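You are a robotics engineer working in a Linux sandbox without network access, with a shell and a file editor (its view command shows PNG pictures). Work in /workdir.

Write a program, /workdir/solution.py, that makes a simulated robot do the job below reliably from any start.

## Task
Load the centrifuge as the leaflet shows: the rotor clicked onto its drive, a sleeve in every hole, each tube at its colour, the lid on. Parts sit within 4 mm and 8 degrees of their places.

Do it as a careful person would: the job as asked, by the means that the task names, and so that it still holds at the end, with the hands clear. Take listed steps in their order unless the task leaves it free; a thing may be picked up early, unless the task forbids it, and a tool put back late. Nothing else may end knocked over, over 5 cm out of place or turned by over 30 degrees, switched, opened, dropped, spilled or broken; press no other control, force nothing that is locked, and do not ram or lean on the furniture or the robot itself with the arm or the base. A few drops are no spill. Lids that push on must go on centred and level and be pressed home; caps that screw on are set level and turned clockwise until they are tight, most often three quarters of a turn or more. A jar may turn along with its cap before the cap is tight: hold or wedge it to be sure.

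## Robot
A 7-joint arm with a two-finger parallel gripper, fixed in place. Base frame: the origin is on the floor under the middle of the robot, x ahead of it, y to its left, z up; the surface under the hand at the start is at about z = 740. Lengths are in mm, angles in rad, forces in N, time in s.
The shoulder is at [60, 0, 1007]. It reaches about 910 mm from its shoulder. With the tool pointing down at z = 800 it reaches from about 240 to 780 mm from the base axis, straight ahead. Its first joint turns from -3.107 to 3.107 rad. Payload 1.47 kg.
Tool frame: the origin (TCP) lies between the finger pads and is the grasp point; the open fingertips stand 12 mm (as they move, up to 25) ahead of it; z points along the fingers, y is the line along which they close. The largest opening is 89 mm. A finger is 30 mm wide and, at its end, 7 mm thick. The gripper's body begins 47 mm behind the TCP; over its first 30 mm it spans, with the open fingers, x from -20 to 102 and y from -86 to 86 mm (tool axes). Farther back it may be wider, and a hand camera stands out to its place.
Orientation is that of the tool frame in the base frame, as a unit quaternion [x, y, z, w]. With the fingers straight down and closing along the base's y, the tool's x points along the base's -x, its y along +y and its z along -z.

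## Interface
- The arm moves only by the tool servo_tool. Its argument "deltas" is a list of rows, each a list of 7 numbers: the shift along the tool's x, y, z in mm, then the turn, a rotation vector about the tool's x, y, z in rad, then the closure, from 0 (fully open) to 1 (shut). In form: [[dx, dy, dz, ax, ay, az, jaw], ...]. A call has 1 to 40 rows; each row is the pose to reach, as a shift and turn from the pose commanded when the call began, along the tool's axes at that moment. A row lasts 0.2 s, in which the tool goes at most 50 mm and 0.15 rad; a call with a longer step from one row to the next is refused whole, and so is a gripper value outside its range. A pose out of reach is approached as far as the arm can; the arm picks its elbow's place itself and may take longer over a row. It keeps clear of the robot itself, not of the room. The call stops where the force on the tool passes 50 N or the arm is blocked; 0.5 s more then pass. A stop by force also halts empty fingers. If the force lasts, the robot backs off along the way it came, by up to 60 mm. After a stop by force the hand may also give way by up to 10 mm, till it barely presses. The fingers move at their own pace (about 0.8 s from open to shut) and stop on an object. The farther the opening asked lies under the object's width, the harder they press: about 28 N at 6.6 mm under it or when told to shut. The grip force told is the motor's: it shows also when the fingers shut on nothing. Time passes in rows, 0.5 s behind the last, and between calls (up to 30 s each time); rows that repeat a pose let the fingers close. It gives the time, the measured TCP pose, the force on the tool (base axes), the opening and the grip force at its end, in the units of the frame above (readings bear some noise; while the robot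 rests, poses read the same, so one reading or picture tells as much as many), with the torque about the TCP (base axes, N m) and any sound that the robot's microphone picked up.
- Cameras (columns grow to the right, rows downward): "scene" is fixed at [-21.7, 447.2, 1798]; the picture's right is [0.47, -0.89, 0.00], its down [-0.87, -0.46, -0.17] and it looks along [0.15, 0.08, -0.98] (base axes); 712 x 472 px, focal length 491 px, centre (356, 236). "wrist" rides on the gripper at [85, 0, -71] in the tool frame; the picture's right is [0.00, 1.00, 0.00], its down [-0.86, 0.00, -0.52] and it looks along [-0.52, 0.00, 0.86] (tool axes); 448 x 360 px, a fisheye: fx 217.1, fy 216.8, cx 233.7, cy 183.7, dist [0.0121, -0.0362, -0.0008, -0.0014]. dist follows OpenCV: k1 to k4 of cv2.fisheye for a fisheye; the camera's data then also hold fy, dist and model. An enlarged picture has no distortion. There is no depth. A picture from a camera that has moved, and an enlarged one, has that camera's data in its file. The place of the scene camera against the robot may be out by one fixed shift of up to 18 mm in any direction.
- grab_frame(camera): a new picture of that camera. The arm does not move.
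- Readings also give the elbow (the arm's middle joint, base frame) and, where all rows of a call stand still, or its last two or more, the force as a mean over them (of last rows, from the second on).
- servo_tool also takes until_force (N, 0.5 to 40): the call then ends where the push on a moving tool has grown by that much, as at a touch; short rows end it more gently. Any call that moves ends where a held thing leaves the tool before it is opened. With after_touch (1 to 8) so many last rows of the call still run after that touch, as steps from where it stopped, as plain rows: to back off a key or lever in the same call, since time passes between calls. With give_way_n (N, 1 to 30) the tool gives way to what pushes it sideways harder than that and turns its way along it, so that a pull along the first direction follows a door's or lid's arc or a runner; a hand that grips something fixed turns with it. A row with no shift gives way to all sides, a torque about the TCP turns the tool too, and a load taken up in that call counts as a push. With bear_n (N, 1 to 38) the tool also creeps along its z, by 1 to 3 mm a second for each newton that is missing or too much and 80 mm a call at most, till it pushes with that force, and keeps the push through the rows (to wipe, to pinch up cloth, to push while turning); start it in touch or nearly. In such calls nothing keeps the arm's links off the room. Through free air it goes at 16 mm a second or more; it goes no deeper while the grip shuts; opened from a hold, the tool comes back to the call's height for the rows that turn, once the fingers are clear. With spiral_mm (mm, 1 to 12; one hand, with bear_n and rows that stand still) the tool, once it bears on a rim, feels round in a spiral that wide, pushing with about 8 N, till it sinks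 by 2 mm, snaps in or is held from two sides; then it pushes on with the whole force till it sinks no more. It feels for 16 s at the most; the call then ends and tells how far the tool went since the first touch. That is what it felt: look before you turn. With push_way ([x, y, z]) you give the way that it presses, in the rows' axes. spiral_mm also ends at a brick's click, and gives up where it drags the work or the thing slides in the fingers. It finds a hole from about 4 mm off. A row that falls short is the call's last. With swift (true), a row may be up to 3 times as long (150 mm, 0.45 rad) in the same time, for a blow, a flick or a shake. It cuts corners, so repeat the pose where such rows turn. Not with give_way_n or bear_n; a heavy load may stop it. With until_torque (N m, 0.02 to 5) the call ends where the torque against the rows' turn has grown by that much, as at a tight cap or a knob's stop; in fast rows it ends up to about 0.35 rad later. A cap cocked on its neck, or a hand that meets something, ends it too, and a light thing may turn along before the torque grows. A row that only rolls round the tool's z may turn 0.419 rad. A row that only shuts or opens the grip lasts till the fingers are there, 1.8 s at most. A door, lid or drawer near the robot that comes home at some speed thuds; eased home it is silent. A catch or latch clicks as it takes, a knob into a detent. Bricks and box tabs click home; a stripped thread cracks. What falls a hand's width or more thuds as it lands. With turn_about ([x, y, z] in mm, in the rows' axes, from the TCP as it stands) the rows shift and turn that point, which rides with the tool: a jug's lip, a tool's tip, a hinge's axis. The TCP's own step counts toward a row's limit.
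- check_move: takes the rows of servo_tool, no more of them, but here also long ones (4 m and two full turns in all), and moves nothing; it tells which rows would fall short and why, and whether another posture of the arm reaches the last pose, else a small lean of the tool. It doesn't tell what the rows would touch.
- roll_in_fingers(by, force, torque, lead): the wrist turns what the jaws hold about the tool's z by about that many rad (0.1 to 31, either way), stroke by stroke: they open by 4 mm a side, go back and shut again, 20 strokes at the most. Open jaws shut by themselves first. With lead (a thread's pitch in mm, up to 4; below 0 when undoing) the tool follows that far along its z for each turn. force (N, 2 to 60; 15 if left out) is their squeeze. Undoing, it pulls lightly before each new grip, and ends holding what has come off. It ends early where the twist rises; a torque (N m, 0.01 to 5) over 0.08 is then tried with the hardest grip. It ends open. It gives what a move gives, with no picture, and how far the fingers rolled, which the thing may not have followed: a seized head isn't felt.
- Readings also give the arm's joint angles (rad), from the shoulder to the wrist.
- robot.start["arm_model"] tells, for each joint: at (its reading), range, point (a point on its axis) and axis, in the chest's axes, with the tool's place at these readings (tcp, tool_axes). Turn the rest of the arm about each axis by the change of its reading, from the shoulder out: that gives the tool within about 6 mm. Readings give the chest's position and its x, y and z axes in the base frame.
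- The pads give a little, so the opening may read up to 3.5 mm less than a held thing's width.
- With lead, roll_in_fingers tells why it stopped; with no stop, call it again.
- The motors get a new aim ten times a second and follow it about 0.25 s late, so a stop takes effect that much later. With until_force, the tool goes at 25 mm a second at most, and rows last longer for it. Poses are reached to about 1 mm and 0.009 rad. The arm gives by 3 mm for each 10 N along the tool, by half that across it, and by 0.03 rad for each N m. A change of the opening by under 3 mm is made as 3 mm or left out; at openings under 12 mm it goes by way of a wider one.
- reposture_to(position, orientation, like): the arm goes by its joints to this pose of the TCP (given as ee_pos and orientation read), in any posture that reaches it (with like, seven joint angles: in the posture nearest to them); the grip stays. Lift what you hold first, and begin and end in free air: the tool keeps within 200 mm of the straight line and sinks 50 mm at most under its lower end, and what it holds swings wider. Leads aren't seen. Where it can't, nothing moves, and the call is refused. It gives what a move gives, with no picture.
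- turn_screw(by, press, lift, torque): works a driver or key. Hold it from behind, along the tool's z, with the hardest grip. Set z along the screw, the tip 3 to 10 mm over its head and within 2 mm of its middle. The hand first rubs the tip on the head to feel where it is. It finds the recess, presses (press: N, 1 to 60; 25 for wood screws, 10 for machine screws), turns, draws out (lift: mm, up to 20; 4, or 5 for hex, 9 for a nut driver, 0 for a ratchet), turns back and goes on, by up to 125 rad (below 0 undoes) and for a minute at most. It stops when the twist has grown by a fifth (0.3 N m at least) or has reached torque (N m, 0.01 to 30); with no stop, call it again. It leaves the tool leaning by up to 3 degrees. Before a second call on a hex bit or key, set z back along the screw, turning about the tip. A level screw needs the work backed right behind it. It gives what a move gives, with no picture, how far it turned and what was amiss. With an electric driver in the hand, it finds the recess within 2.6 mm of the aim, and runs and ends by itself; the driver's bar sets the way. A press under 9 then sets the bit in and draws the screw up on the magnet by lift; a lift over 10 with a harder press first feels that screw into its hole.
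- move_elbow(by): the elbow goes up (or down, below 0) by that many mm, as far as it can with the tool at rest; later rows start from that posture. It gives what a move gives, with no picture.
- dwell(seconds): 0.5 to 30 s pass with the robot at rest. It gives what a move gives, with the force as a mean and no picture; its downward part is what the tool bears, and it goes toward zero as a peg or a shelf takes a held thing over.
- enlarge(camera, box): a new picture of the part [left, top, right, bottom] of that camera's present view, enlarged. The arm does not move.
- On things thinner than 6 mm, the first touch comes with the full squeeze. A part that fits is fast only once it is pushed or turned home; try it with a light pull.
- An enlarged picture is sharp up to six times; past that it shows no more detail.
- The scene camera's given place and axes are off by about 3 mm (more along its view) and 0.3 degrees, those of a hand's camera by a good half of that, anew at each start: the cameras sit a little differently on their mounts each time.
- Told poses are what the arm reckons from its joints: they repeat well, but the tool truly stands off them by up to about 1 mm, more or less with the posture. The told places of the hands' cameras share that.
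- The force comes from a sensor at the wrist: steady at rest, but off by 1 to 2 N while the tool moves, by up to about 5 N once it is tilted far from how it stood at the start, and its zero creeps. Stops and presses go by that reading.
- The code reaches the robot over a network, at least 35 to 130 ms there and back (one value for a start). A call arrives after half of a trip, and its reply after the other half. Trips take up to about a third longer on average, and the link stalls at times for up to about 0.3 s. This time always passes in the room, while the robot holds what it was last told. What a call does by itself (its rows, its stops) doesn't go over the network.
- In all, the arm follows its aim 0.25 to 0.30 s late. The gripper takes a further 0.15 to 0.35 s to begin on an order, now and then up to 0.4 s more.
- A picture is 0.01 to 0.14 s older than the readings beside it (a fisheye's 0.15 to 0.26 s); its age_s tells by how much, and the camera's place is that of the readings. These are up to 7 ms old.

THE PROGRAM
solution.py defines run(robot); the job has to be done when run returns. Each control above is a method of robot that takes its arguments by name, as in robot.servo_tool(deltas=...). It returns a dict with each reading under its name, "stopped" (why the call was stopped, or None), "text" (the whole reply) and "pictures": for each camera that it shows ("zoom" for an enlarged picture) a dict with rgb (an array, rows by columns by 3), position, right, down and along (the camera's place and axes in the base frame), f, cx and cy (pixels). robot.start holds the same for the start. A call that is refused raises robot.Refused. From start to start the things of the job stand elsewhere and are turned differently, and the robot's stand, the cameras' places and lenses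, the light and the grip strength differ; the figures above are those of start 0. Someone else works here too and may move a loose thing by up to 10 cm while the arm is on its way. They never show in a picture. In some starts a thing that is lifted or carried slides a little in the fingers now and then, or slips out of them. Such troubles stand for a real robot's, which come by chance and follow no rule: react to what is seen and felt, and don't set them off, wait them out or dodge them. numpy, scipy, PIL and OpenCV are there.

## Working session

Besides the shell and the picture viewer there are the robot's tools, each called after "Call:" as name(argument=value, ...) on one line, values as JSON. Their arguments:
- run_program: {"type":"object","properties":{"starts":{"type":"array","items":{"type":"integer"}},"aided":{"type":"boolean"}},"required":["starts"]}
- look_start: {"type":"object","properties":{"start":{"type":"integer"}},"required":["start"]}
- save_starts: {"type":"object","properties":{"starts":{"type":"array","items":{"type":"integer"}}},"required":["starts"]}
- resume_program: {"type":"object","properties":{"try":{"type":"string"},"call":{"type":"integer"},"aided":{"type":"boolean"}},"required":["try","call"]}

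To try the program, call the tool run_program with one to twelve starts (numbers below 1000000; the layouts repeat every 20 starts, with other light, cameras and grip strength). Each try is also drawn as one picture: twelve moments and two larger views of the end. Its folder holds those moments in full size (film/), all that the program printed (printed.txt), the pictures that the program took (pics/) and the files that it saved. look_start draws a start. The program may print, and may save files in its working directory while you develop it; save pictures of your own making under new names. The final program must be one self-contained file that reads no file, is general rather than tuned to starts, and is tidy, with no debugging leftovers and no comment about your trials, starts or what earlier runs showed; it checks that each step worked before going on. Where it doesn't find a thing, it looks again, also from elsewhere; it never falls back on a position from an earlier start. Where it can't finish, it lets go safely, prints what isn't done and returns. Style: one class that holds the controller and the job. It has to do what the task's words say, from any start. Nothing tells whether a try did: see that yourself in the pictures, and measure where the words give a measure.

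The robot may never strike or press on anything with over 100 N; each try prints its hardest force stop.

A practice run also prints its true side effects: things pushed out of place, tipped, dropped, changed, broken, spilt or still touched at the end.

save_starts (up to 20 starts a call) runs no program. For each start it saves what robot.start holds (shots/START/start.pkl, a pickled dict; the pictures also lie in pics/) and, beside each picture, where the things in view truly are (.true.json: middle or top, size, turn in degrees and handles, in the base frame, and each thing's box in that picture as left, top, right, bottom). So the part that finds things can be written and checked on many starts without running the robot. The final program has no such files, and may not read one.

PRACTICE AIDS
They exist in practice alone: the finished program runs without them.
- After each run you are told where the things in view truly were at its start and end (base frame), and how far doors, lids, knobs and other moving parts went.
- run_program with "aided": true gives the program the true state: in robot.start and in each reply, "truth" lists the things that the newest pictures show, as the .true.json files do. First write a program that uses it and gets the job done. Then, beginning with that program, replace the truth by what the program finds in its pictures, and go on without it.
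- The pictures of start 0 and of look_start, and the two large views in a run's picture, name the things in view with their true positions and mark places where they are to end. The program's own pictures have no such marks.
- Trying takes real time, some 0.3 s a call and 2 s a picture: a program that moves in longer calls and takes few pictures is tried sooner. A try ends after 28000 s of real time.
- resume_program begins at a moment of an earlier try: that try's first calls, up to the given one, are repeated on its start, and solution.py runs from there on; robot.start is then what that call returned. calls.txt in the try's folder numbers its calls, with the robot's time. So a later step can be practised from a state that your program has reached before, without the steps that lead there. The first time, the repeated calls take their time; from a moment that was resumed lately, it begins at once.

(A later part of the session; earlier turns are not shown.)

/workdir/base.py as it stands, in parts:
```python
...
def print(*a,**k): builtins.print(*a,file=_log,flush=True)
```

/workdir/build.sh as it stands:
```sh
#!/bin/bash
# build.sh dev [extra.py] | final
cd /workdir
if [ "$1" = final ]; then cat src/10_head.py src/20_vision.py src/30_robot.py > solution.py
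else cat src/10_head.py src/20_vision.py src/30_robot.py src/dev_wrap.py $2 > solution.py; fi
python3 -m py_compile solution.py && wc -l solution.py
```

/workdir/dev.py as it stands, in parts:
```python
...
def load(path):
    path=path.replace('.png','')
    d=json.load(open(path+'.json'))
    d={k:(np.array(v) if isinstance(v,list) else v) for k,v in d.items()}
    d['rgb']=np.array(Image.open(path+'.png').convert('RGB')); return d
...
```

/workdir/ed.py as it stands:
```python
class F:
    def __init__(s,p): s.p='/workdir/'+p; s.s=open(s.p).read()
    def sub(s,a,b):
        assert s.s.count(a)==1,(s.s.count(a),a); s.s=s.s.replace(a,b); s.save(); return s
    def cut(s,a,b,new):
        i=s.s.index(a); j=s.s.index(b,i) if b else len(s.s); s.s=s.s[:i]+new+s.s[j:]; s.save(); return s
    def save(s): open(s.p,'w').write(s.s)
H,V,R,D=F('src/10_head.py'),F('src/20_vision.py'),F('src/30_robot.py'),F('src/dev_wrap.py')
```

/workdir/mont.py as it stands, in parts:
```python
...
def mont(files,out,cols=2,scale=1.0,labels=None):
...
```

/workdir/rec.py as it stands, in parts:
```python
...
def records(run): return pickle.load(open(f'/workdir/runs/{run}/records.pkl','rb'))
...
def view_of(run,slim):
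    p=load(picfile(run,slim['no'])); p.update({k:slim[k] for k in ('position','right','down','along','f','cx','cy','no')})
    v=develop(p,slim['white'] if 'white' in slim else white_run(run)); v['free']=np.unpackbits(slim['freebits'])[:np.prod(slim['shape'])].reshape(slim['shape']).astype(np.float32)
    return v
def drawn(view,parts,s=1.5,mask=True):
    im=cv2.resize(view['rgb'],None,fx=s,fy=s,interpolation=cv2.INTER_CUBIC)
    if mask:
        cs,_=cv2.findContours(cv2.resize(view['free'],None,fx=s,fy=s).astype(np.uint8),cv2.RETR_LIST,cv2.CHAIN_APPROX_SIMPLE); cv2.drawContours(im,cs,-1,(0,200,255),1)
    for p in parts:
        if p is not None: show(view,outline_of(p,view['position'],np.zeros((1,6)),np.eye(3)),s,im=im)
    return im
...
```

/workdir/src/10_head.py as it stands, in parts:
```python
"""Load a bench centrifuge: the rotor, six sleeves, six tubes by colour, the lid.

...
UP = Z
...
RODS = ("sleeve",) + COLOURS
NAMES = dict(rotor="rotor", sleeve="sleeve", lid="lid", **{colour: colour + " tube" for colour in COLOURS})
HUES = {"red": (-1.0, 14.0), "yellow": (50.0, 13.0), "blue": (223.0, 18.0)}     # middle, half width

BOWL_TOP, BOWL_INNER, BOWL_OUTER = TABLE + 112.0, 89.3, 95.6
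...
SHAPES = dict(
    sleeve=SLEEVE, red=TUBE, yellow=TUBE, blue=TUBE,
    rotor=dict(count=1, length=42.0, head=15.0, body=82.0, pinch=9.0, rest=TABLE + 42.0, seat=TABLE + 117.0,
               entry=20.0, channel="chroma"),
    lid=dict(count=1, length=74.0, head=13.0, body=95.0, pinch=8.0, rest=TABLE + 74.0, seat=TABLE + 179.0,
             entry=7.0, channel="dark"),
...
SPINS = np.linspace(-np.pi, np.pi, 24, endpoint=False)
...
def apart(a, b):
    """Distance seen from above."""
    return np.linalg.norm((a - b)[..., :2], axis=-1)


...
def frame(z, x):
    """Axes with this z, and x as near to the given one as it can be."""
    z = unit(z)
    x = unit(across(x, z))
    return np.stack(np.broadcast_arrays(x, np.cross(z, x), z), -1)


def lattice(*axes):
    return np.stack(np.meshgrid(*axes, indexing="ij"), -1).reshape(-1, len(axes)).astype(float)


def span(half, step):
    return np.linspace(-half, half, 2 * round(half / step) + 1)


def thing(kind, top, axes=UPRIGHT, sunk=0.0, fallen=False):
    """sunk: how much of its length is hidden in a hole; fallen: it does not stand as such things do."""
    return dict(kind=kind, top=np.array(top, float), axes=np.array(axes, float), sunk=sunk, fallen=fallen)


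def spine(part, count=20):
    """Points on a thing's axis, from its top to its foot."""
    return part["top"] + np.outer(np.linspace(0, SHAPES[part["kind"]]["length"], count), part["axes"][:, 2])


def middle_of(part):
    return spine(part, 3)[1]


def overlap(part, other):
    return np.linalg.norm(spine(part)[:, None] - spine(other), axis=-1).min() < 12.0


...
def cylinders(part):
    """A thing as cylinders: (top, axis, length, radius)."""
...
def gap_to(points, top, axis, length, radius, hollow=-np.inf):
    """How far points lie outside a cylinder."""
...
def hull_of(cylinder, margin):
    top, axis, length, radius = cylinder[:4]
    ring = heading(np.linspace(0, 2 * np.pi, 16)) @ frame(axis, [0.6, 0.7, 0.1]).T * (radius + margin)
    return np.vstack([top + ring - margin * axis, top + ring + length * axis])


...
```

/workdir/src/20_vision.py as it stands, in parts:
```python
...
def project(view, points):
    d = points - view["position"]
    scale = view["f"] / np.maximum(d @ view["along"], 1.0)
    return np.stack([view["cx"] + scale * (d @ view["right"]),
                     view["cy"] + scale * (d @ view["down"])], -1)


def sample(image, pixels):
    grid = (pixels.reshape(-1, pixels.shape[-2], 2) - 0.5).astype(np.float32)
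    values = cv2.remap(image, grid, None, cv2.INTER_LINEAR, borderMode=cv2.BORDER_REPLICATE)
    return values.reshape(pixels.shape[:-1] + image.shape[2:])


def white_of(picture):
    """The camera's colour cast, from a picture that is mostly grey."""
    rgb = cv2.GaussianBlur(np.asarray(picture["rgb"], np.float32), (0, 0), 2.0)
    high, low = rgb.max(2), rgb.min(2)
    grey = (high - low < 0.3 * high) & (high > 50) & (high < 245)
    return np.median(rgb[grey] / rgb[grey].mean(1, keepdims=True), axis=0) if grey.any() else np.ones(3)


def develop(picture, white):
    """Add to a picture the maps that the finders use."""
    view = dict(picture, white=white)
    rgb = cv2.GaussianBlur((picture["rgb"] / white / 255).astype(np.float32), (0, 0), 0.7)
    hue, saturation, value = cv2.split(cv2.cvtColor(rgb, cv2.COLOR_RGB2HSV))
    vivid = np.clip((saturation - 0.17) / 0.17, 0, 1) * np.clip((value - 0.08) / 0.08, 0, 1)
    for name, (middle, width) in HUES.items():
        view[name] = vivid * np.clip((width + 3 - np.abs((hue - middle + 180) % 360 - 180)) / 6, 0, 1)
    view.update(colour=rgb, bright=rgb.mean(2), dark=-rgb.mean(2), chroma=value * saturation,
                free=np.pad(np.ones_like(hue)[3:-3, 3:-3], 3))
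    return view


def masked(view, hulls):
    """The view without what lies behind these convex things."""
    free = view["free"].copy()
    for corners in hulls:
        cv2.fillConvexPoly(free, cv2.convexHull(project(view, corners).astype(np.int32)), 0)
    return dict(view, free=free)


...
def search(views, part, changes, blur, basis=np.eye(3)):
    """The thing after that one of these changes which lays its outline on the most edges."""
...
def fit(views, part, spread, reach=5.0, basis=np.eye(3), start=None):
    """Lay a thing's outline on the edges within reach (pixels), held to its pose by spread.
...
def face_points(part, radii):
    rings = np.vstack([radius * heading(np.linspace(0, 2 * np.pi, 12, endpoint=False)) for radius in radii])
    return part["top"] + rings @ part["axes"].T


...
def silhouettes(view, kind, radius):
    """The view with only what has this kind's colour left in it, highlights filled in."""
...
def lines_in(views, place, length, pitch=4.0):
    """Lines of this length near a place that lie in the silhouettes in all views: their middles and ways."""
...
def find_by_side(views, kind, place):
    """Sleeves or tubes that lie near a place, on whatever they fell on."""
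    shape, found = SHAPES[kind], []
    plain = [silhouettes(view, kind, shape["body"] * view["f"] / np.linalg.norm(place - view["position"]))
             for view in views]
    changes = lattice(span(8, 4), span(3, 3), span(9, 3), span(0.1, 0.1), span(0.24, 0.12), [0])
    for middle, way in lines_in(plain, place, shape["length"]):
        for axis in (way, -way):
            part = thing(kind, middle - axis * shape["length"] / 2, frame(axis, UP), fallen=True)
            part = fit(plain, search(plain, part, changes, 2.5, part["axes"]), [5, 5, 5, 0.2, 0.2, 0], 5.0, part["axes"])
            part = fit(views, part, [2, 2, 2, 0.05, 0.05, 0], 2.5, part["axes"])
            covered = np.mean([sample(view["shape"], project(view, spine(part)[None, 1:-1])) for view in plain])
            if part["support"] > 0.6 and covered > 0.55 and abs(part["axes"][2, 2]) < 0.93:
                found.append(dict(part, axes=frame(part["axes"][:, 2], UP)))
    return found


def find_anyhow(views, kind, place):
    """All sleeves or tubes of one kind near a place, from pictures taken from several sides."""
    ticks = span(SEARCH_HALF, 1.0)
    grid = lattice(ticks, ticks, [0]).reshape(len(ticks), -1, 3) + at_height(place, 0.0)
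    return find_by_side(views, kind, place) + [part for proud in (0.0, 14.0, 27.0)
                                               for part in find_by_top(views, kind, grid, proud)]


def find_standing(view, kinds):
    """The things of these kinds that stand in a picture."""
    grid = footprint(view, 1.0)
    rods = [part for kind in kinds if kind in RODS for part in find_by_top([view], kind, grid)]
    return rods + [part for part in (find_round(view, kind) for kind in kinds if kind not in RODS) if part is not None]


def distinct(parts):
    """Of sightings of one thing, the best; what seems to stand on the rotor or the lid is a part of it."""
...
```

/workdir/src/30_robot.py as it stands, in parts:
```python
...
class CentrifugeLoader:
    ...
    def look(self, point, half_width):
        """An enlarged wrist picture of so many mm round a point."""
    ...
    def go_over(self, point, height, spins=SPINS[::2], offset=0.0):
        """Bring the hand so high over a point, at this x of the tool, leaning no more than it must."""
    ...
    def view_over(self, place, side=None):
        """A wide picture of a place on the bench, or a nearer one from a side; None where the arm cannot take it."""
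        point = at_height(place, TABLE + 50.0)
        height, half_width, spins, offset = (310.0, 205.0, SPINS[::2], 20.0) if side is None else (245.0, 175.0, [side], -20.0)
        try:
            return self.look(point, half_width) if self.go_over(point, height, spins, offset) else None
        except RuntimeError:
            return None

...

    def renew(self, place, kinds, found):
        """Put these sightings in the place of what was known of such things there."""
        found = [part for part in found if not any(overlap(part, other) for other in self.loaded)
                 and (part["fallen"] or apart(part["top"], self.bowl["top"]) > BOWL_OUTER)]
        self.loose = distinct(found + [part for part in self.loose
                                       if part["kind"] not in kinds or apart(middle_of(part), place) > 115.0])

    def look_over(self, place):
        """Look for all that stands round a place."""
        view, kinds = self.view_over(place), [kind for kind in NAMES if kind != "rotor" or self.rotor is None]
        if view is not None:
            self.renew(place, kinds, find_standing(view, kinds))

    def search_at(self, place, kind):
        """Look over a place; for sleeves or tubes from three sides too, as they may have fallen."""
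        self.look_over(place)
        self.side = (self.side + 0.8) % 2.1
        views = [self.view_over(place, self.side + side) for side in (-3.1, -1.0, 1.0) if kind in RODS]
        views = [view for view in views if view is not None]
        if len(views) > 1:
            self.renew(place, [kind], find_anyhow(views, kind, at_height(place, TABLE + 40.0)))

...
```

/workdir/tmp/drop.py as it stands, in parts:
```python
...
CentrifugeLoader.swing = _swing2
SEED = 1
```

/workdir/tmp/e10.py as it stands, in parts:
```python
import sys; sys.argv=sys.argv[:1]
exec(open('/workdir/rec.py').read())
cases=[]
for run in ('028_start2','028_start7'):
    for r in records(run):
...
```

```bash
cd /workdir && cat vdev.py mont.py dev.py | head -120; ls shots/3 shots/3/pics; python3 -c "
import json;d=json.load(open('shots/3/pics/000_wrist.true.json'));print(d if not isinstance(d,list) else d[:3])" | cut -c1-900
```

```text
import sys; sys.path.insert(0,'/workdir')
from dev import load,mont
import glob,pickle,json
exec(open('/workdir/src/10_head.py').read()+open('/workdir/src/20_vision.py').read())
np.set_printoptions(suppress=True,precision=2,linewidth=200)
def show(view,outline,s=2,ok=None,im=None):
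    if im is None: im=cv2.resize(view['rgb'],None,fx=s,fy=s,interpolation=cv2.INTER_CUBIC)
    px,n,seen=flatten(view,outline)
    for i,(u,k) in enumerate(zip(px[0],seen[0])):
        if k: cv2.circle(im,(int(u[0]*s),int(u[1]*s)),1,(0,255,0) if ok is None or ok[i] else (255,0,255),-1)
    return im
import sys
from PIL import Image, ImageDraw
def mont(files,out,cols=2,scale=1.0,labels=None):
    ims=[Image.open(f).convert('RGB') if isinstance(f,str) else Image.fromarray(f) for f in files]
    ims=[im.resize((int(im.width*scale),int(im.height*scale)),Image.LANCZOS) for im in ims]
    W=max(i.width for i in ims);H=max(i.height for i in ims)
    M=Image.new('RGB',(W*cols,H*((len(ims)+cols-1)//cols)))
    for j,im in enumerate(ims):
        lab=labels[j] if labels else (files[j].split('/')[-1] if isinstance(files[j],str) else str(j))
        ImageDraw.Draw(im).text((3,3),lab,fill=(255,0,255))
        M.paste(im,((j%cols)*W,(j//cols)*H))
    M.save(out)
if __name__=='__main__':
    mont(sys.argv[4:],sys.argv[1],int(sys.argv[2]),float(sys.argv[3]))
import numpy as np, cv2, json, pickle, glob
from PIL import Image
from scipy.optimize import least_squares
from scipy.spatial.transform import Rotation as Rot
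from mont import mont
def load(path):
    path=path.replace('.png','')
    d=json.load(open(path+'.json'))
    d={k:(np.array(v) if isinstance(v,list) else v) for k,v in d.items()}
    d['rgb']=np.array(Image.open(path+'.png').convert('RGB')); return d
def proj(c,P):
    P=np.asarray(P,float)-c['position']
    x,y,z=P@c['right'],P@c['down'],P@c['along']
    return np.stack([c['cx']+c['f']*x/z,c['cy']+c['f']*y/z],-1)
def ray(c,uv):
    uv=np.asarray(uv,float)
    return c['along']+((uv[...,0]-c['cx'])/c['f'])[...,None]*c['right']+((uv[...,1]-c['cy'])/c['f'])[...,None]*c['down']
def onplane(c,uv,p0,n=(0,0,1.)):
    n=np.asarray(n,float); p0=np.array([0,0,p0],float) if np.isscalar(p0) else np.asarray(p0,float)
    d=ray(c,uv); t=((p0-c['position'])@n)/(d@n); return c['position']+t[...,None]*d
def circ(c,n,r,k=90):
    n=np.asarray(n,float);n=n/np.linalg.norm(n); a=np.cross(n,[1,0.1,0.01]);a/=np.linalg.norm(a);b=np.cross(n,a)
    t=np.linspace(0,2*np.pi,k,endpoint=False)[:,None]; return np.asarray(c)+r*(np.cos(t)*a+np.sin(t)*b)
def draw(c,curves,s=2):
    im=cv2.resize(c['rgb'],None,fx=s,fy=s,interpolation=cv2.INTER_CUBIC)
    for P in curves:
        for u in (proj(c,P)+0.0)*s-0.5:
            if np.all(np.abs(u)<5000): im[int(round(u[1]))%im.shape[0],int(round(u[0]))%im.shape[1]]=(0,255,0)
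    return im
shots/3:
pics
start.pkl

shots/3/pics:
000_scene.json
000_scene.png
000_scene.true.json
000_wrist.json
000_wrist.png
000_wrist.true.json
{'time_s': 0.0, 'things': [{'name': 'tube sleeve', 'centre': [273.0, 309.0, 771.0], 'size': [26.0, 26.0, 62.0], 'yaw': -135.0, 'tilt': 0, 'foot_top_z': [740.0, 802.0], 'box': [216, 11, 236, 31]}, {'name': 'red sample tube', 'centre': [498.0, 453.0, 785.0], 'size': [18.0, 18.0, 82.0], 'yaw': -46.0, 'tilt': 0, 'foot_top_z': [744.0, 826.0], 'box': [303, 151, 322, 175]}, {'name': 'tube sleeve', 'centre': [364.0, 280.0, 771.0], 'size': [26.0, 26.0, 62.0], 'yaw': 82.0, 'tilt': 0, 'foot_top_z': [740.0, 802.0], 'box': [196, 70, 217, 89]}, {'name': 'yellow sample tube', 'centre': [431.0, 453.0, 785.0], 'size': [18.0, 18.0, 82.0], 'yaw': -46.0, 'tilt': 0, 'foot_top_z': [744.0, 826.0], 'box': [307, 116, 329, 137]}, {'name': 'tube sleeve', 'centre': [383.0, 204.0, 771.0], 'size': [26.0, 26.0, 62.0], 'yaw': -33.0, 'tilt': 0, 'foot_top_z': [740.0, 802.0], 'box': [147, 85, 174, 106]}, {'name': 'blue sa
```

```bash
cd /workdir && cat > tmp/expo.py <<'E'
exec(open('/workdir/vdev.py').read())
import os
rows=[]
for s in sorted(int(x) for x in os.listdir('shots')):
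    p=load(f'shots/{s}/pics/000_wrist.png'); T=json.load(open(f'shots/{s}/pics/000_wrist.true.json'))['things']
    rack=[t for t in T if 'rack' in t['name']]
    if not rack: continue
    l,t,r,b=rack[0]['box']; rgb=p['rgb'].astype(np.float32)
    box=rgb[max(t,0):b,max(l,0):r].reshape(-1,3)
    hsv=cv2.cvtColor(box[None]/255,cv2.COLOR_RGB2HSV)[0]
    wood=(hsv[:,0]>10)&(hsv[:,0]<42)&(hsv[:,1]>0.2)
    grey=(rgb.max(2)-rgb.min(2)<0.3*rgb.max(2))&(rgb.max(2)>60)
    w=white_of(p)
    if wood.sum()>30: rows.append((s,*np.percentile(box[wood],60,axis=0),*np.percentile(hsv[wood,0],[50]),*w))
rows=np.array(rows); rows=rows[np.argsort(rows[:,2])]
print(len(rows)); print(rows[:8]); print(rows[len(rows)//2]); print(rows[-12:]); print(rows[rows[:,0]==3], rows[rows[:,0]==8])
ss=[int(s) for s in list(rows[:6,0])+list(rows[-6:,0])]
mont([f'shots/{s}/pics/000_wrist.png' for s in ss],'tmp/m0.png',4,0.75,[str(s) for s in ss])
E
python3 tmp/expo.py
```

```text
50
[[334.   118.    91.    61.    32.2    1.02   1.02   0.95]
 [312.   120.    94.    68.    30.     1.01   1.     0.99]
 [350.   123.    95.    67.    30.7    1.01   1.     0.98]
 [326.   131.    97.    71.    26.96   1.02   0.99   0.95]
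 [354.   124.    97.    71.    30.     1.     1.     0.99]
 [352.   128.    97.    68.    28.62   1.01   1.     0.97]
 [  2.   136.    99.    68.    27.06   1.06   0.99   0.94]
 [336.   128.    99.    70.    30.91   1.01   1.01   0.96]]
[306.   142.2  117.    89.    32.     0.96   1.01   1.03]
[[  8.   149.   124.   104.    26.4    0.96   0.99   1.04]
 [353.   157.   127.    94.    30.     0.97   1.01   0.99]
 [  7.   158.   128.    95.    31.11   0.98   1.     1.  ]
 [320.   166.   128.    86.    31.08   1.04   1.02   0.9 ]
 [322.   165.   128.    90.    30.86   1.01   1.01   0.96]
 [ 17.   171.   130.    95.    28.05   1.     0.99   0.99]
 [309.   161.   131.   105.    28.16   0.98   1.     1.  ]
 [ 15.   156.   132.    98.2   33.46   0.97   1.01   1.02]
 [321.   163.   133.    98.    31.87   0.97   1.01   1.  ]
 [330.   166.   137.8  108.    30.     0.95   1.     1.04]
 [324.   183.   140.    97.    28.8    1.03   1.     0.93]
 [  3.   226.6  170.   125.    26.55   1.03   0.98   0.95]]
[[  3.   226.6  170.   125.    26.55   1.03   0.98   0.95]] [[  8.   149.   124.   104.    26.4    0.96   0.99   1.04]]
```

View /workdir/tmp/m0.png

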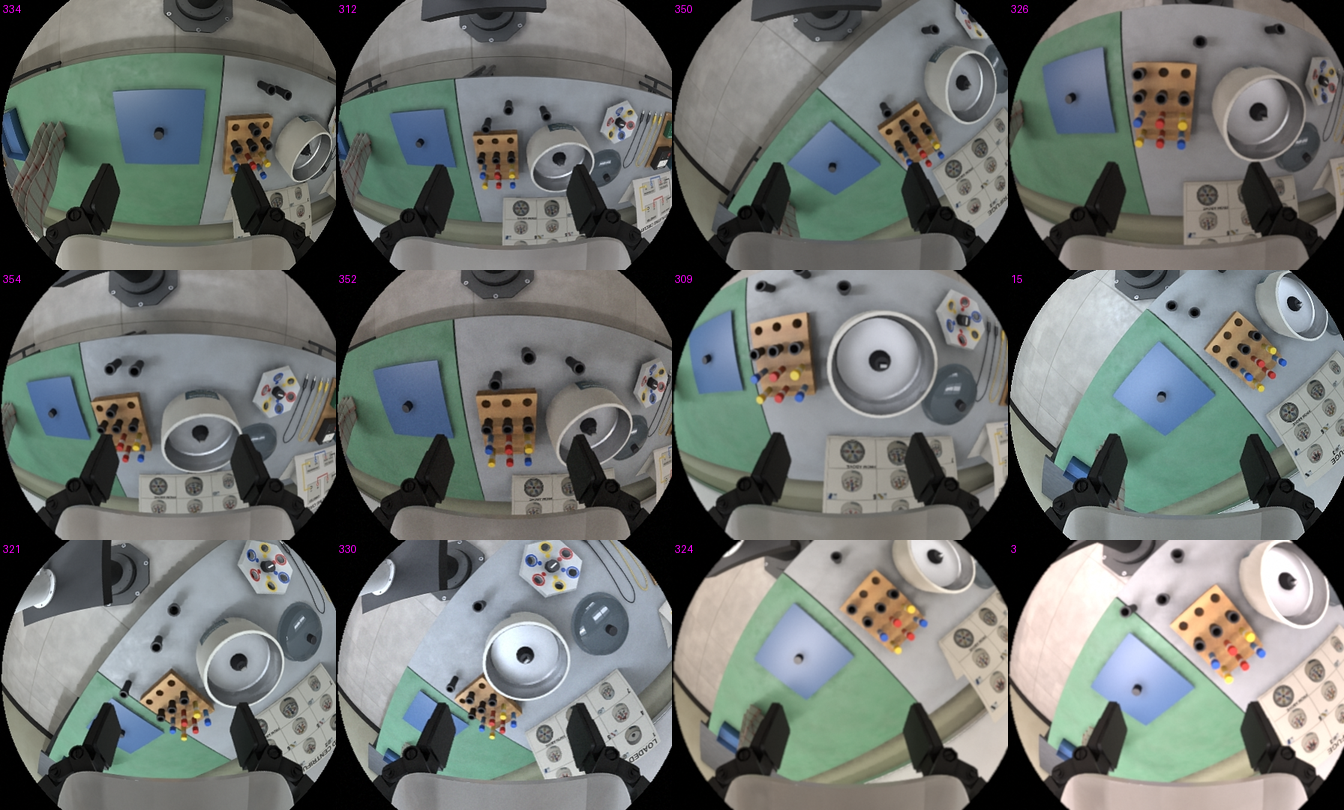

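```bash
cd /workdir && cat > tmp/e11.py <<'E'
import sys; sys.argv=sys.argv[:1]
exec(open('/workdir/rec.py').read())
for run in ('029_start3','029_start8','028_start2','028_start7'):
    acc={}
    for r in records(run):
        if r[0]!='find_standing': continue
        v=view_of(run,r[1][0]); hsv=cv2.cvtColor(v['colour'],cv2.COLOR_RGB2HSV); raw=v['rgb'].astype(np.float32)
        both=np.dstack([hsv,raw.max(2)])
        for t in r[4]:
            if 'sample' in t['name'] and t['tilt']<3:
                P=face_points(thing('red',[*t['centre'][:2],826]),(2,4))
            elif 'rack' in t['name']:
                P=np.array([*t['centre'][:2],770])+lattice(span(50,10),span(50,10),[0])
            else: continue
            px=project(v,P)[None]
            if sample(v['free'],px).min()<1: continue
            acc.setdefault(t['name'],[]).append(sample(both,px)[0])
    for k,a in sorted(acc.items()):
        a=np.vstack(a); 
        if 'rack' in k: a=a[(a[:,1]>.2)&(a[:,0]>12)&(a[:,0]<50)&(a[:,2]>.3)]
        h=(a[:,0]+60)%360-60
        print(run,k[:10].ljust(10),'hue',np.percentile(h,[3,25,50,75,97]).round(),'sat',np.percentile(a[:,1],[5,50,95]),'max',np.percentile(a[:,3],[5,50,95]).round())
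E
OMP_NUM_THREADS=1 python3 tmp/e11.py
```

```text
029_start3 blue sampl hue [217. 220. 221. 222. 223.] sat [0.43 0.55 0.67] max [241. 255. 255.]
029_start3 centrifuge hue [26. 30. 33. 39. 47.] sat [0.3  0.4  0.52] max [105. 254. 255.]
029_start3 red sample hue [1. 2. 2. 2. 2.] sat [0.46 0.57 0.65] max [254. 255. 255.]
029_start3 yellow sam hue [62. 66. 66. 67. 71.] sat [0.32 0.49 0.59] max [254. 255. 255.]
029_start8 blue sampl hue [220. 221. 222. 223. 224.] sat [0.53 0.66 0.72] max [176. 187. 208.]
029_start8 centrifuge hue [21. 27. 29. 31. 40.] sat [0.4  0.46 0.6 ] max [105. 148. 186.]
029_start8 red sample hue [-10.  -0.   1.   2. 251.] sat [0.51 0.63 0.7 ] max [162. 175. 192.]
029_start8 yellow sam hue [44. 45. 45. 46. 46.] sat [0.59 0.68 0.74] max [191. 207. 227.]
028_start2 blue sampl hue [222. 223. 224. 225. 226.] sat [0.48 0.61 0.69] max [140. 152. 162.]
028_start2 centrifuge hue [20. 27. 28. 29. 36.] sat [0.36 0.44 0.54] max [ 90. 126. 156.]
028_start2 red sample hue [  0.   1.   1.   2. 107.] sat [0.48 0.6  0.68] max [155. 165. 169.]
028_start2 yellow sam hue [46. 46. 46. 47. 47.] sat [0.61 0.68 0.71] max [181. 192. 202.]
028_start7 blue sampl hue [221. 222. 222. 223. 224.] sat [0.46 0.6  0.68] max [197. 217. 226.]
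028_start7 centrifuge hue [21. 27. 29. 30. 40.] sat [0.36 0.43 0.58] max [101. 151. 182.]
028_start7 red sample hue [ 0.  1.  1.  2. 29.] sat [0.46 0.58 0.67] max [194. 215. 219.]
028_start7 yellow sam hue [47. 48. 48. 48. 49.] sat [0.52 0.66 0.69] max [223. 234. 249.]
```

```bash
cd /workdir && python3 - <<'E'
import sys; sys.path.insert(0,'/workdir')
from ed import *
H.sub('"yellow": (50.0, 13.0), "blue": (223.0, 18.0)}','"yellow": (49.0, 12.0), "blue": (219.0, 21.0)}')
V.sub('''    rgb = cv2.GaussianBlur((picture["rgb"] / white / 255).astype(np.float32), (0, 0), 0.7)
    hue, saturation, value = cv2.split(cv2.cvtColor(rgb, cv2.COLOR_RGB2HSV))
''','''    rgb = np.minimum(picture["rgb"] / white / 255, 1 / white.max())
    rgb = cv2.GaussianBlur(rgb.astype(np.float32), (0, 0), 0.7)
    hue, saturation, value = cv2.split(cv2.cvtColor(rgb, cv2.COLOR_RGB2HSV))
    hue -= 11 * np.clip((rgb[..., 1] - 0.76) / 0.17, 0, 1) * (hue < 120)      # overexposed wood turns yellow
''')
E
cat > tmp/e12.py <<'E'
import sys; args=sys.argv[1:]; sys.argv=sys.argv[:1]
exec(open('/workdir/rec.py').read())
def score(run,maxn=14):
    hit={k:[0,0] for k in RODS}; false=[]
    for r in [r for r in records(run) if r[0]=='find_standing'][:maxn]:
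        v=view_of(run,r[1][0]); found=distinct(find_standing(v,RODS))
        T=[(t['name'].split()[0].replace('tube','sleeve'),np.array([*t['centre'][:2],t['foot_top_z'][1]])) for t in r[4] if ('sample' in t['name'] or 'sleeve' in t['name']) and t['tilt']<3]
        bowl=[t for t in r[4] if t['name']=='bench centrifuge']
        for k,P in T:
            px=project(v,P)
            if px.min()<25 or px.max()>423 or sample(v['free'],px[None,None])[0,0]<1: continue
            hit[k][1]+=1; hit[k][0]+=any(f['kind']==k and apart(f['top'],P)<6 for f in found)
        for f in found:
            if not any(k==f['kind'] and apart(f['top'],P)<6 for k,P in T) and not (bowl and apart(f['top'],np.array(bowl[0]['centre']))<96): false.append((r[1][0]['no'],f['kind'],round(f['support'],2)))
    print(run,hit,'false',false)
for run in args: score(run)
E
OMP_NUM_THREADS=1 python3 tmp/e12.py 029_start3 029_start8 028_start2 028_start7
```

```text
029_start3 {'sleeve': [18, 18], 'red': [9, 9], 'yellow': [16, 18], 'blue': [16, 16]} false [(21, 'yellow', np.float64(0.58)), (314, 'yellow', np.float64(0.78)), (314, 'yellow', np.float64(0.65)), (362, 'yellow', np.float64(0.68)), (362, 'red', np.float64(0.61))]
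029_start8 {'sleeve': [14, 15], 'red': [12, 12], 'yellow': [11, 11], 'blue': [13, 13]} false [(24, 'yellow', np.float64(0.61)), (24, 'yellow', np.float64(0.59)), (214, 'yellow', np.float64(0.73)), (214, 'red', np.float64(0.61)), (226, 'yellow', np.float64(0.58)), (262, 'red', np.float64(0.71)), (262, 'red', np.float64(0.63)), (262, 'red', np.float64(0.58)), (262, 'yellow', np.float64(0.57)), (274, 'blue', np.float64(0.6))]
028_start2 {'sleeve': [13, 13], 'red': [4, 4], 'yellow': [4, 4], 'blue': [4, 4]} false [(21, 'red', np.float64(0.57))]
028_start7 {'sleeve': [12, 13], 'red': [4, 4], 'yellow': [4, 4], 'blue': [5, 5]} false [(18, 'yellow', np.float64(0.73)), (18, 'red', np.float64(0.63)), (24, 'red', np.float64(0.58))]
```

```bash
cd /workdir && sed -n '215,234p' runs/024_start202/calls.txt | cut -c1-200; grep -l "left the tool" runs/*/log.txt; for f in $(grep -l "left the tool" runs/0[0-2]*/log.txt | head -5); do echo $f; grep -B4 -m1 "left the tool" $f | cut -c1-160; done
```

```text
215 343.9 s servo_tool
216 345.5 s servo_tool
217 347.0 s servo_tool
218 348.1 s dwell
219 348.3 s enlarge
220 349.3 s servo_tool
221 351.0 s servo_tool
222 352.6 s reposture_to
223 353.7 s servo_tool
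224 354.8 s dwell
225 354.9 s enlarge
226 357.2 s servo_tool
227 359.1 s servo_tool
228 360.4 s servo_tool
229 362.0 s servo_tool
230 364.7 s reposture_to
231 366.9 s reposture_to
232 368.7 s reposture_to
233 369.8 s dwell
234 370.0 s enlarge
runs/008_start13/log.txt
runs/014_start12/log.txt
runs/020_start120/log.txt
runs/008_start13/log.txt
go [538.1 270.2 863.9] err [0.2 0.7 0.5] [-0.003 -0.002  0.004] F [-1.2, 1.8, 0.2] w 44.9  t 122.2
   T centrifuge lid [545.0, 294.0, 777.0] -89.0 0 [740.0, 814.0]
go [562.7 284.1 822.6] err [-10.   -6.7  19.5] [ 0.005  0.006 -0.001] F [-1.2, 1.9, 0.2] w 44.9 stopped in row 3: the force on the tool changed by t 124.6
width 0 0.0 21.8 [-0.7, 2.6, 2.7]
go [562.7 284.1 982.6] err [ -6.   -4.1 -79.3] [-0.001  0.004 -0.003] F [-1.1, 1.4, 0.4] w 0.0 stopped in row 2: the held thing left the tool; th t 127.8
runs/014_start12/log.txt
     #42 servo t=70.0 p=[479.7, 484.9, 825.0] F=[-0.4, -0.1, -2.2] w=29.6   
     #43 servo t=71.3 p=[479.7, 485.1, 944.2] F=[-0.2, -0.3, -0.7] w=29.3   
   put_in_rotor()
     plan_placing(<rotor [-0.2  0.   8.4] ax[  0   0 100] yaw-150.2>, <rotor [595.7 275.  857. ] ax[   0    0 -100] yaw90.0>) -> (24.85, [595.6 275.2 865.4], z[
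     #44 repos t=72.0 p=[479.7, 485.2, 944.7] F=[0.0, 0.1, 0.1] w=0.0  the held thing left the tool; the commanded pose is now the measured o heard: thud  q[  8
runs/020_start120/log.txt
      -> <sleeve [ 83.4 431.2 801.8] ax[   0    0 -100] s=0.99>
     #140 servo t=199.5 p=[84.1, 431.2, 813.5] F=[0.3, 0.0, 0.2] w=39.2 {'until_force': 5.0}  
     #141 servo t=201.3 p=[83.0, 431.2, 813.4] F=[0.3, 0.1, 0.3] w=26.0   
     #142 servo t=202.6 p=[83.0, 430.9, 848.7] F=[0.0, -0.2, -0.2] w=26.0   
     #143 servo t=204.4 p=[83.7, 431.1, 971.1] F=[0.5, 0.1, -0.1] w=0.0  stopped in row 4: the held thing left the tool; the commanded pose is  heard: thud 
```

```bash
cd /workdir && cat > tmp/e13.py <<'E'
import sys; args=sys.argv[1:]; sys.argv=sys.argv[:1]
exec(open('/workdir/rec.py').read())
def anyhow(run,no):
    r=[r for r in records(run) if r[0]=='find_anyhow' and r[1][0][0]['no']==no][0]
    return [view_of(run,s) for s in r[1][0]],r[1][1],r[1][2],r[4]
if __name__=='__main__':
  ims=[]
  for run,no in (('029_start3',802),('029_start8',217),('029_start8',205)):
    views,kind,place,T=anyhow(run,no)
    shape=SHAPES[kind]
    plain=[silhouettes(v,kind,shape['body']*v['f']/np.linalg.norm(place-v['position'])) for v in views]
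    print([ (t['centre'],t['tilt']) for t in T if 30<t.get('tilt',0)<150])
    print(np.round(lines_in(plain,place,shape['length']).reshape(-1,6),1))
    found=find_anyhow(views,kind,place)
    print([(np.round(middle_of(p)),round(p['support'],2)) for p in found])
    ims+=[drawn(views[0],found,1.0)]+[np.dstack([np.clip(p['shape']*255,0,255).astype(np.uint8)]*3) for p in plain[:2]]
  mont(ims,'tmp/m0.png',3,0.8)
E
OMP_NUM_THREADS=1 python3 tmp/e13.py
```

```text
[([347.0, 529.0, 864.0], 87)]
[[345.4 532.8 864.    0.8  -0.5  -0.3]
 [365.4 520.8 852.    0.7  -0.5  -0.5]
 [289.4 508.8 884.    0.2  -0.4  -0.9]
 [293.4 500.8 864.    0.2  -0.4  -0.9]
 [309.4 560.8 856.   -0.2   0.7  -0.7]
 [281.4 504.8 744.    0.4   0.2  -0.9]
 [321.4 600.8 848.    0.5   0.   -0.9]
 [309.4 600.8 868.    0.5   0.   -0.9]
 [309.4 580.8 780.   -0.2   0.4  -0.9]
 [317.4 572.8 808.    0.5   0.   -0.9]]
[(array([359., 522., 795.]), np.float64(0.57))]
[([226.0, 516.0, 865.0], 98)]
[[305.6 557.2 844.    0.2  -1.   -0. ]
 [269.6 481.2 848.    0.8   0.6  -0. ]
 [ 85.6 629.2 768.    0.5   0.8  -0. ]
 [181.6 477.2 844.   -0.8   0.7  -0. ]
 [141.6 541.2 836.   -0.1  -1.   -0.3]
 [125.6 573.2 796.    0.2   0.9  -0.3]
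 [185.6 617.2 840.    0.9   0.4  -0. ]
 [217.6 529.2 868.    0.3   0.9  -0. ]
 [185.6 469.2 796.   -0.8   0.4  -0.5]
 [197.6 521.2 756.    0.3  -0.6  -0.7]]
[]
[([226.0, 516.0, 865.0], 98)]
[[336.3 543.5 792.   -0.1   1.   -0. ]
 [304.3 543.5 848.   -0.1   1.   -0. ]
 [ 84.3 631.5 764.    0.5   0.8  -0. ]
 [144.3 543.5 844.   -0.1  -1.   -0.3]
 [260.3 467.5 812.    0.9   0.3  -0.3]
 [176.3 483.5 844.    0.8  -0.6  -0. ]
 [172.3 635.5 776.    0.8   0.6  -0. ]
 [220.3 531.5 868.    0.2   0.9  -0.3]
 [228.3 531.5 840.   -0.1  -1.   -0. ]
 [176.3 599.5 856.    0.8   0.6  -0. ]]
[]
```

View /workdir/tmp/m0.png

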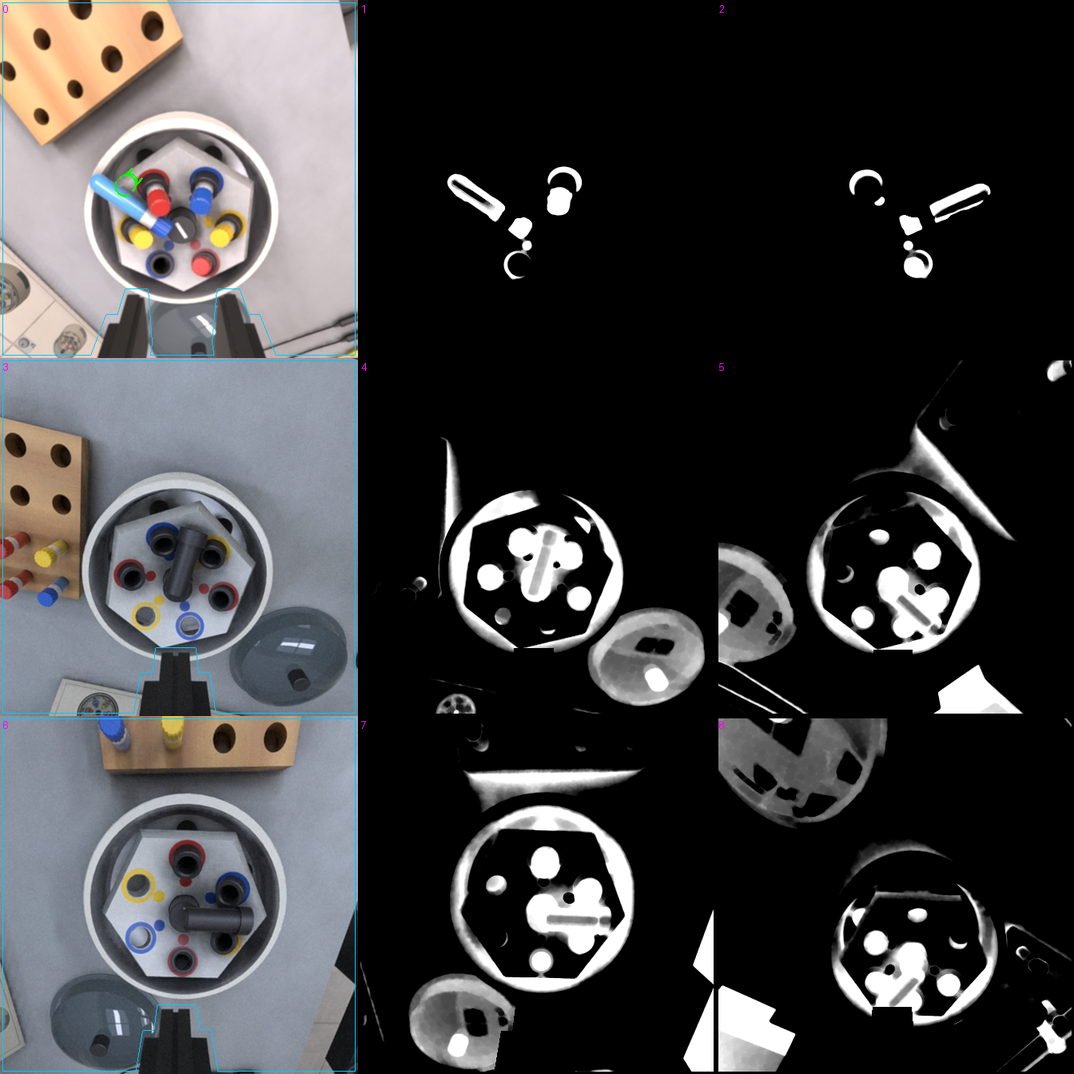

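```bash
cd /workdir && cat > tmp/e14.py <<'E'
__name__='x'
exec(open('/workdir/tmp/e13.py').read())
ims=[]
for run,no,true in (('029_start3',802,[347,529,864]),('029_start8',217,[226,516,865]),('029_start8',205,[226,516,865])):
    views,kind,place,T=anyhow(run,no)
    shape=SHAPES[kind]
    plain=[silhouettes(v,kind,shape['body']*v['f']/np.linalg.norm(place-v['position'])) for v in views]
    changes = lattice(span(8, 4), span(3, 3), span(9, 3), span(0.1, 0.1), span(0.24, 0.12), [0])
    L=lines_in(plain,place,shape['length']); middle,way=L[np.argmin(np.linalg.norm(L[:,0]-true,axis=1))]
    real=[dict(v,dark=v['colour']) for v in views]
    for axis in (way,-way):
        p0=thing(kind, middle - axis * shape["length"] / 2, frame(axis, UP), fallen=True)
        for nm,vs in (('plain',plain),('real',real)):
            part = fit(vs, search(vs, p0, changes if nm=='plain' else lattice(span(8, 4), span(6, 3), span(18, 3), span(0.2, 0.1), span(0.24, 0.12), [0]), 2.5 if nm=='plain' else 1.5, p0["axes"]), [5, 5, 5, 0.2, 0.2, 0], 5.0, p0["axes"]); s1=part['support']
            part = fit(views if nm=='plain' else real, part, [2, 2, 2, 0.05, 0.05, 0], 2.5, part["axes"])
            covered = np.mean([sample(view["shape"], project(view, spine(part)[None, 1:-1])) for view in plain])
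            print(no,nm,np.round(middle_of(part)-true,1),np.round(part['axes'][:,2],2),round(s1,2),round(part['support'],2),round(covered,2))
            ims.append(drawn(views[0],[part],2.0)[250:650,200:600])
mont(ims,'tmp/m0.png',4,0.8)
E
OMP_NUM_THREADS=1 python3 tmp/e14.py
```

```text
802 plain [ 1.  -0.1  0.8] [ 0.92 -0.38 -0.06] 0.48 0.82 0.5
802 real [ 1.  -0.1  0.8] [ 0.92 -0.38 -0.06] 0.84 0.81 0.5
802 plain [ 0.1  0.8 -1. ] [-0.91  0.42  0.05] 0.34 0.53 0.56
802 real [1.2 0.9 4. ] [-0.88  0.41  0.24] 0.5 0.5 0.53
217 plain [-13.6  13.3 -13.1] [ 0.36  0.9  -0.25] 0.22 0.38 0.91
217 real [-9.5  0.6 20.4] [0.39 0.87 0.3 ] 0.53 0.46 0.86
217 plain [-14.7   6.9 -11.2] [-0.48 -0.88 -0.02] 0.3 0.3 0.91
217 real [-12.2   1.2  16.3] [-0.32 -0.93  0.2 ] 0.47 0.48 0.93
205 plain [-8.7 11.8 -4.5] [ 0.34  0.9  -0.28] 0.27 0.36 0.94
205 real [-20.6   5.5  -8.7] [-0.03  0.91 -0.42] 0.43 0.43 0.72
205 plain [-7.   8.3 -0.2] [-0.23 -0.88  0.42] 0.31 0.42 0.97
205 real [ 0.3 -0.6  1.4] [-0.02 -1.    0.05] 0.61 0.6 0.71
```

```bash
cd /workdir && cat stray.py | head -70
```

```text
exec(open('/workdir/rec.py').read().split("if __name__")[0])
import time
RUNS=[f'027_start{n}' for n in (41,46,48,57,25,30)]
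def sets(run): return pickle.load(open(f'/workdir/runs/{run}/sets.pkl','rb'))
TN={'sleeve':'tube sleeve',**{c:c+' sample tube' for c in COLOURS}}
```

```bash
cd /workdir && ls -t tmp/*.py | head -14; cat tmp/e4.py | head -50; tail -5 tmp/e4.out
```

```text
tmp/e14.py
tmp/e13.py
tmp/e12.py
tmp/e11.py
tmp/expo.py
tmp/drop.py
tmp/e10.py
tmp/e9.py
tmp/e8.py
tmp/e7.py
tmp/prof.py
tmp/e4.py
tmp/fallen.py
tmp/e6.py
exec(open('/workdir/stray.py').read()); exec(open('/workdir/tmp/fallen.py').read())
from multiprocessing import Pool
def work(a):
    run,i=a; place,vs,truth=sets(run)[i]; out=[]; views=[view_of(run,v) for v in vs]
    if len(views)<2: return []
    place=at_height(place,TABLE+40)
    for kind in RODS:
        t0=time.process_time(); found=find_lying(views,kind,place)+find_leaning(views,kind,place)
        out.append((run,i,kind,place,[t for t in truth if t['name']==TN[kind]],found,time.process_time()-t0))
    return out
if __name__=='__main__':
    cv2.setNumThreads(1)
    with Pool(2) as P: res=sum(P.map(work,[(r,i) for r in RUNS for i in range(len(sets(r)))],1),[])
    pickle.dump(res,open('tmp/res.pkl','wb')); print(np.mean([r[-1] for r in res]))
2.991194741002842

real	8m53.634s
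user	16m25.287s
sys	1m12.886s
```

```bash
cd /workdir && python3 - <<'E'
import sys; sys.path.insert(0,'/workdir')
from ed import *
V.sub("covered > 0.55","covered > 0.42")
R.cut('''    def renew(self, place, kinds, found):''','''    def search_at(''','''    def renew(self, place, kinds, found):
        """Put these sightings in the place of what was known of such things there."""
        inside = (self.bowl["top"] - 25.0 * UP, -UP, 100.0, BOWL_OUTER)
        found = [part for part in found
                 if gap_to(middle_of(part), *inside) > 0 and not any(overlap(part, other) for other in self.loaded)]
        self.loose = distinct(found + [part for part in self.loose
                                       if part["kind"] not in kinds or apart(middle_of(part), place) > 115.0])

    def look_over(self, place):
        """Look for all that stands round a place."""
        view, kinds = self.view_over(place), [kind for kind in NAMES if kind != "rotor" or self.rotor is None]
        if view is not None:
            hidden = [hull_of(cylinder, 0.0) for part in [self.bowl] + self.loaded for cylinder in cylinders(part)]
            self.renew(place, kinds, find_standing(masked(view, hidden), kinds))

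''')
R.sub('''        height, half_width, spins, offset = (310.0, 205.0, SPINS[::2], 20.0) if side is None else (245.0, 175.0, [side], -20.0)
        try:
            return self.look(point, half_width) if self.go_over(point, height, spins, offset) else None
''','''        try:
            if side is None:
                return self.look(point, 205.0) if self.go_over(point, 310.0, offset=20.0) else None
            return self.look(point, 175.0) if self.go_over(point, 245.0, side + span(0.3, 0.3), -20.0) else None
''')
E
sed -i 's/^SEED = 1/SEED = 2/' tmp/drop.py; ./build.sh dev tmp/drop.py
```

```text
1463 solution.py
```

Call:
run_program(starts=[3,13,16], aided=true)

```text
start 3: the program ran to its end; ended at 645 s after 434 calls; force stops 0; side effects: none; picture: runs/033_start3/film.png
truly, at the start (base frame, mm): tube sleeve middle [273.0, 309.0, 771.0], turned -135.0 degrees; red sample tube middle [498.0, 453.0, 785.0], turned -46.0 degrees; tube sleeve middle [364.0, 280.0, 771.0], turned 82.0 degrees; yellow sample tube middle [431.0, 453.0, 785.0], turned -46.0 degrees; tube sleeve middle [383.0, 204.0, 771.0], turned -33.0 degrees; blue sample tube middle [495.0, 387.0, 785.0], turned -46.0 degrees; tube sleeve middle [396.0, 420.0, 775.0], turned -46.0 degrees; red sample tube middle [463.0, 420.0, 785.0], turned -46.0 degrees; tube sleeve middle [428.0, 387.0, 775.0], turned -46.0 degrees; yellow sample tube middle [529.0, 420.0, 785.0], turned -46.0 degrees; tube sleeve middle [460.0, 354.0, 775.0], turned -46.0 degrees; blue sample tube middle [466.0, 486.0, 785.0], turned -46.0 degrees; centrifuge lid middle [216.0, 767.0, 777.0], turned 130.0 degrees; centrifuge rotor middle [60.0, 613.0, 761.0], turned -49.0 degrees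; centrifuge tube rack middle [446.0, 403.0, 755.0], turned -46.0 degrees; tin lid middle [601.0, 191.0, 757.0], turned -45.0 degrees
truly, at the end (base frame, mm): centrifuge lid middle [298.0, 545.0, 882.0], turned 131.0 degrees; bench centrifuge middle [297.0, 544.0, 796.0], turned -45.0 degrees; centrifuge tube rack middle [445.0, 403.0, 755.0], turned -46.0 degrees; leaflet middle [574.0, 770.0, 873.0], turned -46.0 degrees

start 13: the program ran to its end; ended at 628 s after 428 calls; force stops 0; side effects: none; picture: runs/033_start13/film.png
truly, at the start (base frame, mm): tube sleeve middle [304.0, -34.0, 771.0], turned -177.0 degrees; red sample tube middle [535.0, -146.0, 785.0], turned -91.0 degrees; tube sleeve middle [391.0, -143.0, 775.0], turned -91.0 degrees; yellow sample tube middle [487.0, -99.0, 785.0], turned -91.0 degrees; tube sleeve middle [259.0, -97.0, 771.0], turned 15.0 degrees; blue sample tube middle [486.0, -191.0, 785.0], turned -91.0 degrees; tube sleeve middle [439.0, -98.0, 775.0], turned -91.0 degrees; red sample tube middle [487.0, -145.0, 785.0], turned -91.0 degrees; tube sleeve middle [439.0, -144.0, 775.0], turned -91.0 degrees; yellow sample tube middle [534.0, -192.0, 785.0], turned -91.0 degrees; tube sleeve middle [438.0, -190.0, 775.0], turned -91.0 degrees; blue sample tube middle [535.0, -100.0, 785.0], turned -91.0 degrees; centrifuge lid middle [575.0, 291.0, 777.0], turned -90.0 degrees; centrifuge rotor middle [352.0, 294.0, 761.0], turned -100.0 degrees; bench centrifuge middle [445.0, 75.0, 796.0], turned -90.0 degrees; centrifuge tube rack middle [463.0, -145.0, 755.0], turned -91.0 degrees
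truly, at the end (base frame, mm): centrifuge lid middle [446.0, 75.0, 882.0], turned -90.0 degrees; bench centrifuge middle [445.0, 75.0, 796.0], turned -90.0 degrees; centrifuge tube rack middle [461.0, -145.0, 755.0], turned -91.0 degrees; leaflet middle [791.0, 111.0, 873.0], turned -88.0 degrees

start 16: the program ran to its end; ended at 746 s after 482 calls; force stops 0; side effects: none; picture: runs/033_start16/film.png
truly, at the start (base frame, mm): tube sleeve middle [247.0, 293.0, 771.0], turned 175.0 degrees; red sample tube middle [504.0, 409.0, 785.0], turned -43.0 degrees; tube sleeve middle [406.0, 303.0, 775.0], turned -43.0 degrees; yellow sample tube middle [438.0, 405.0, 785.0], turned -43.0 degrees; tube sleeve middle [383.0, 239.0, 771.0], turned -100.0 degrees; blue sample tube middle [505.0, 342.0, 785.0], turned -43.0 degrees; tube sleeve middle [405.0, 370.0, 775.0], turned -43.0 degrees; red sample tube middle [471.0, 374.0, 785.0], turned -43.0 degrees; tube sleeve middle [439.0, 338.0, 775.0], turned -43.0 degrees; yellow sample tube middle [538.0, 378.0, 785.0], turned -43.0 degrees; tube sleeve middle [499.0, 264.0, 771.0], turned 72.0 degrees; blue sample tube middle [470.0, 440.0, 785.0], turned -43.0 degrees; centrifuge lid middle [233.0, 693.0, 777.0], turned -45.0 degrees; centrifuge rotor middle [69.0, 553.0, 761.0], turned -30.0 degrees; bench centrifuge middle [297.0, 474.0, 796.0], turned -45.0 degrees; black banana plug middle [-41.0, 616.0, 747.0], turned -45.0 degrees
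truly, at the end (base frame, mm): centrifuge lid middle [297.0, 474.0, 882.0], turned -45.0 degrees; bench centrifuge middle [297.0, 474.0, 796.0], turned -45.0 degrees; centrifuge tube rack middle [454.0, 354.0, 755.0], turned -43.0 degrees; leaflet middle [560.0, 687.0, 873.0], turned -48.0 degrees
```

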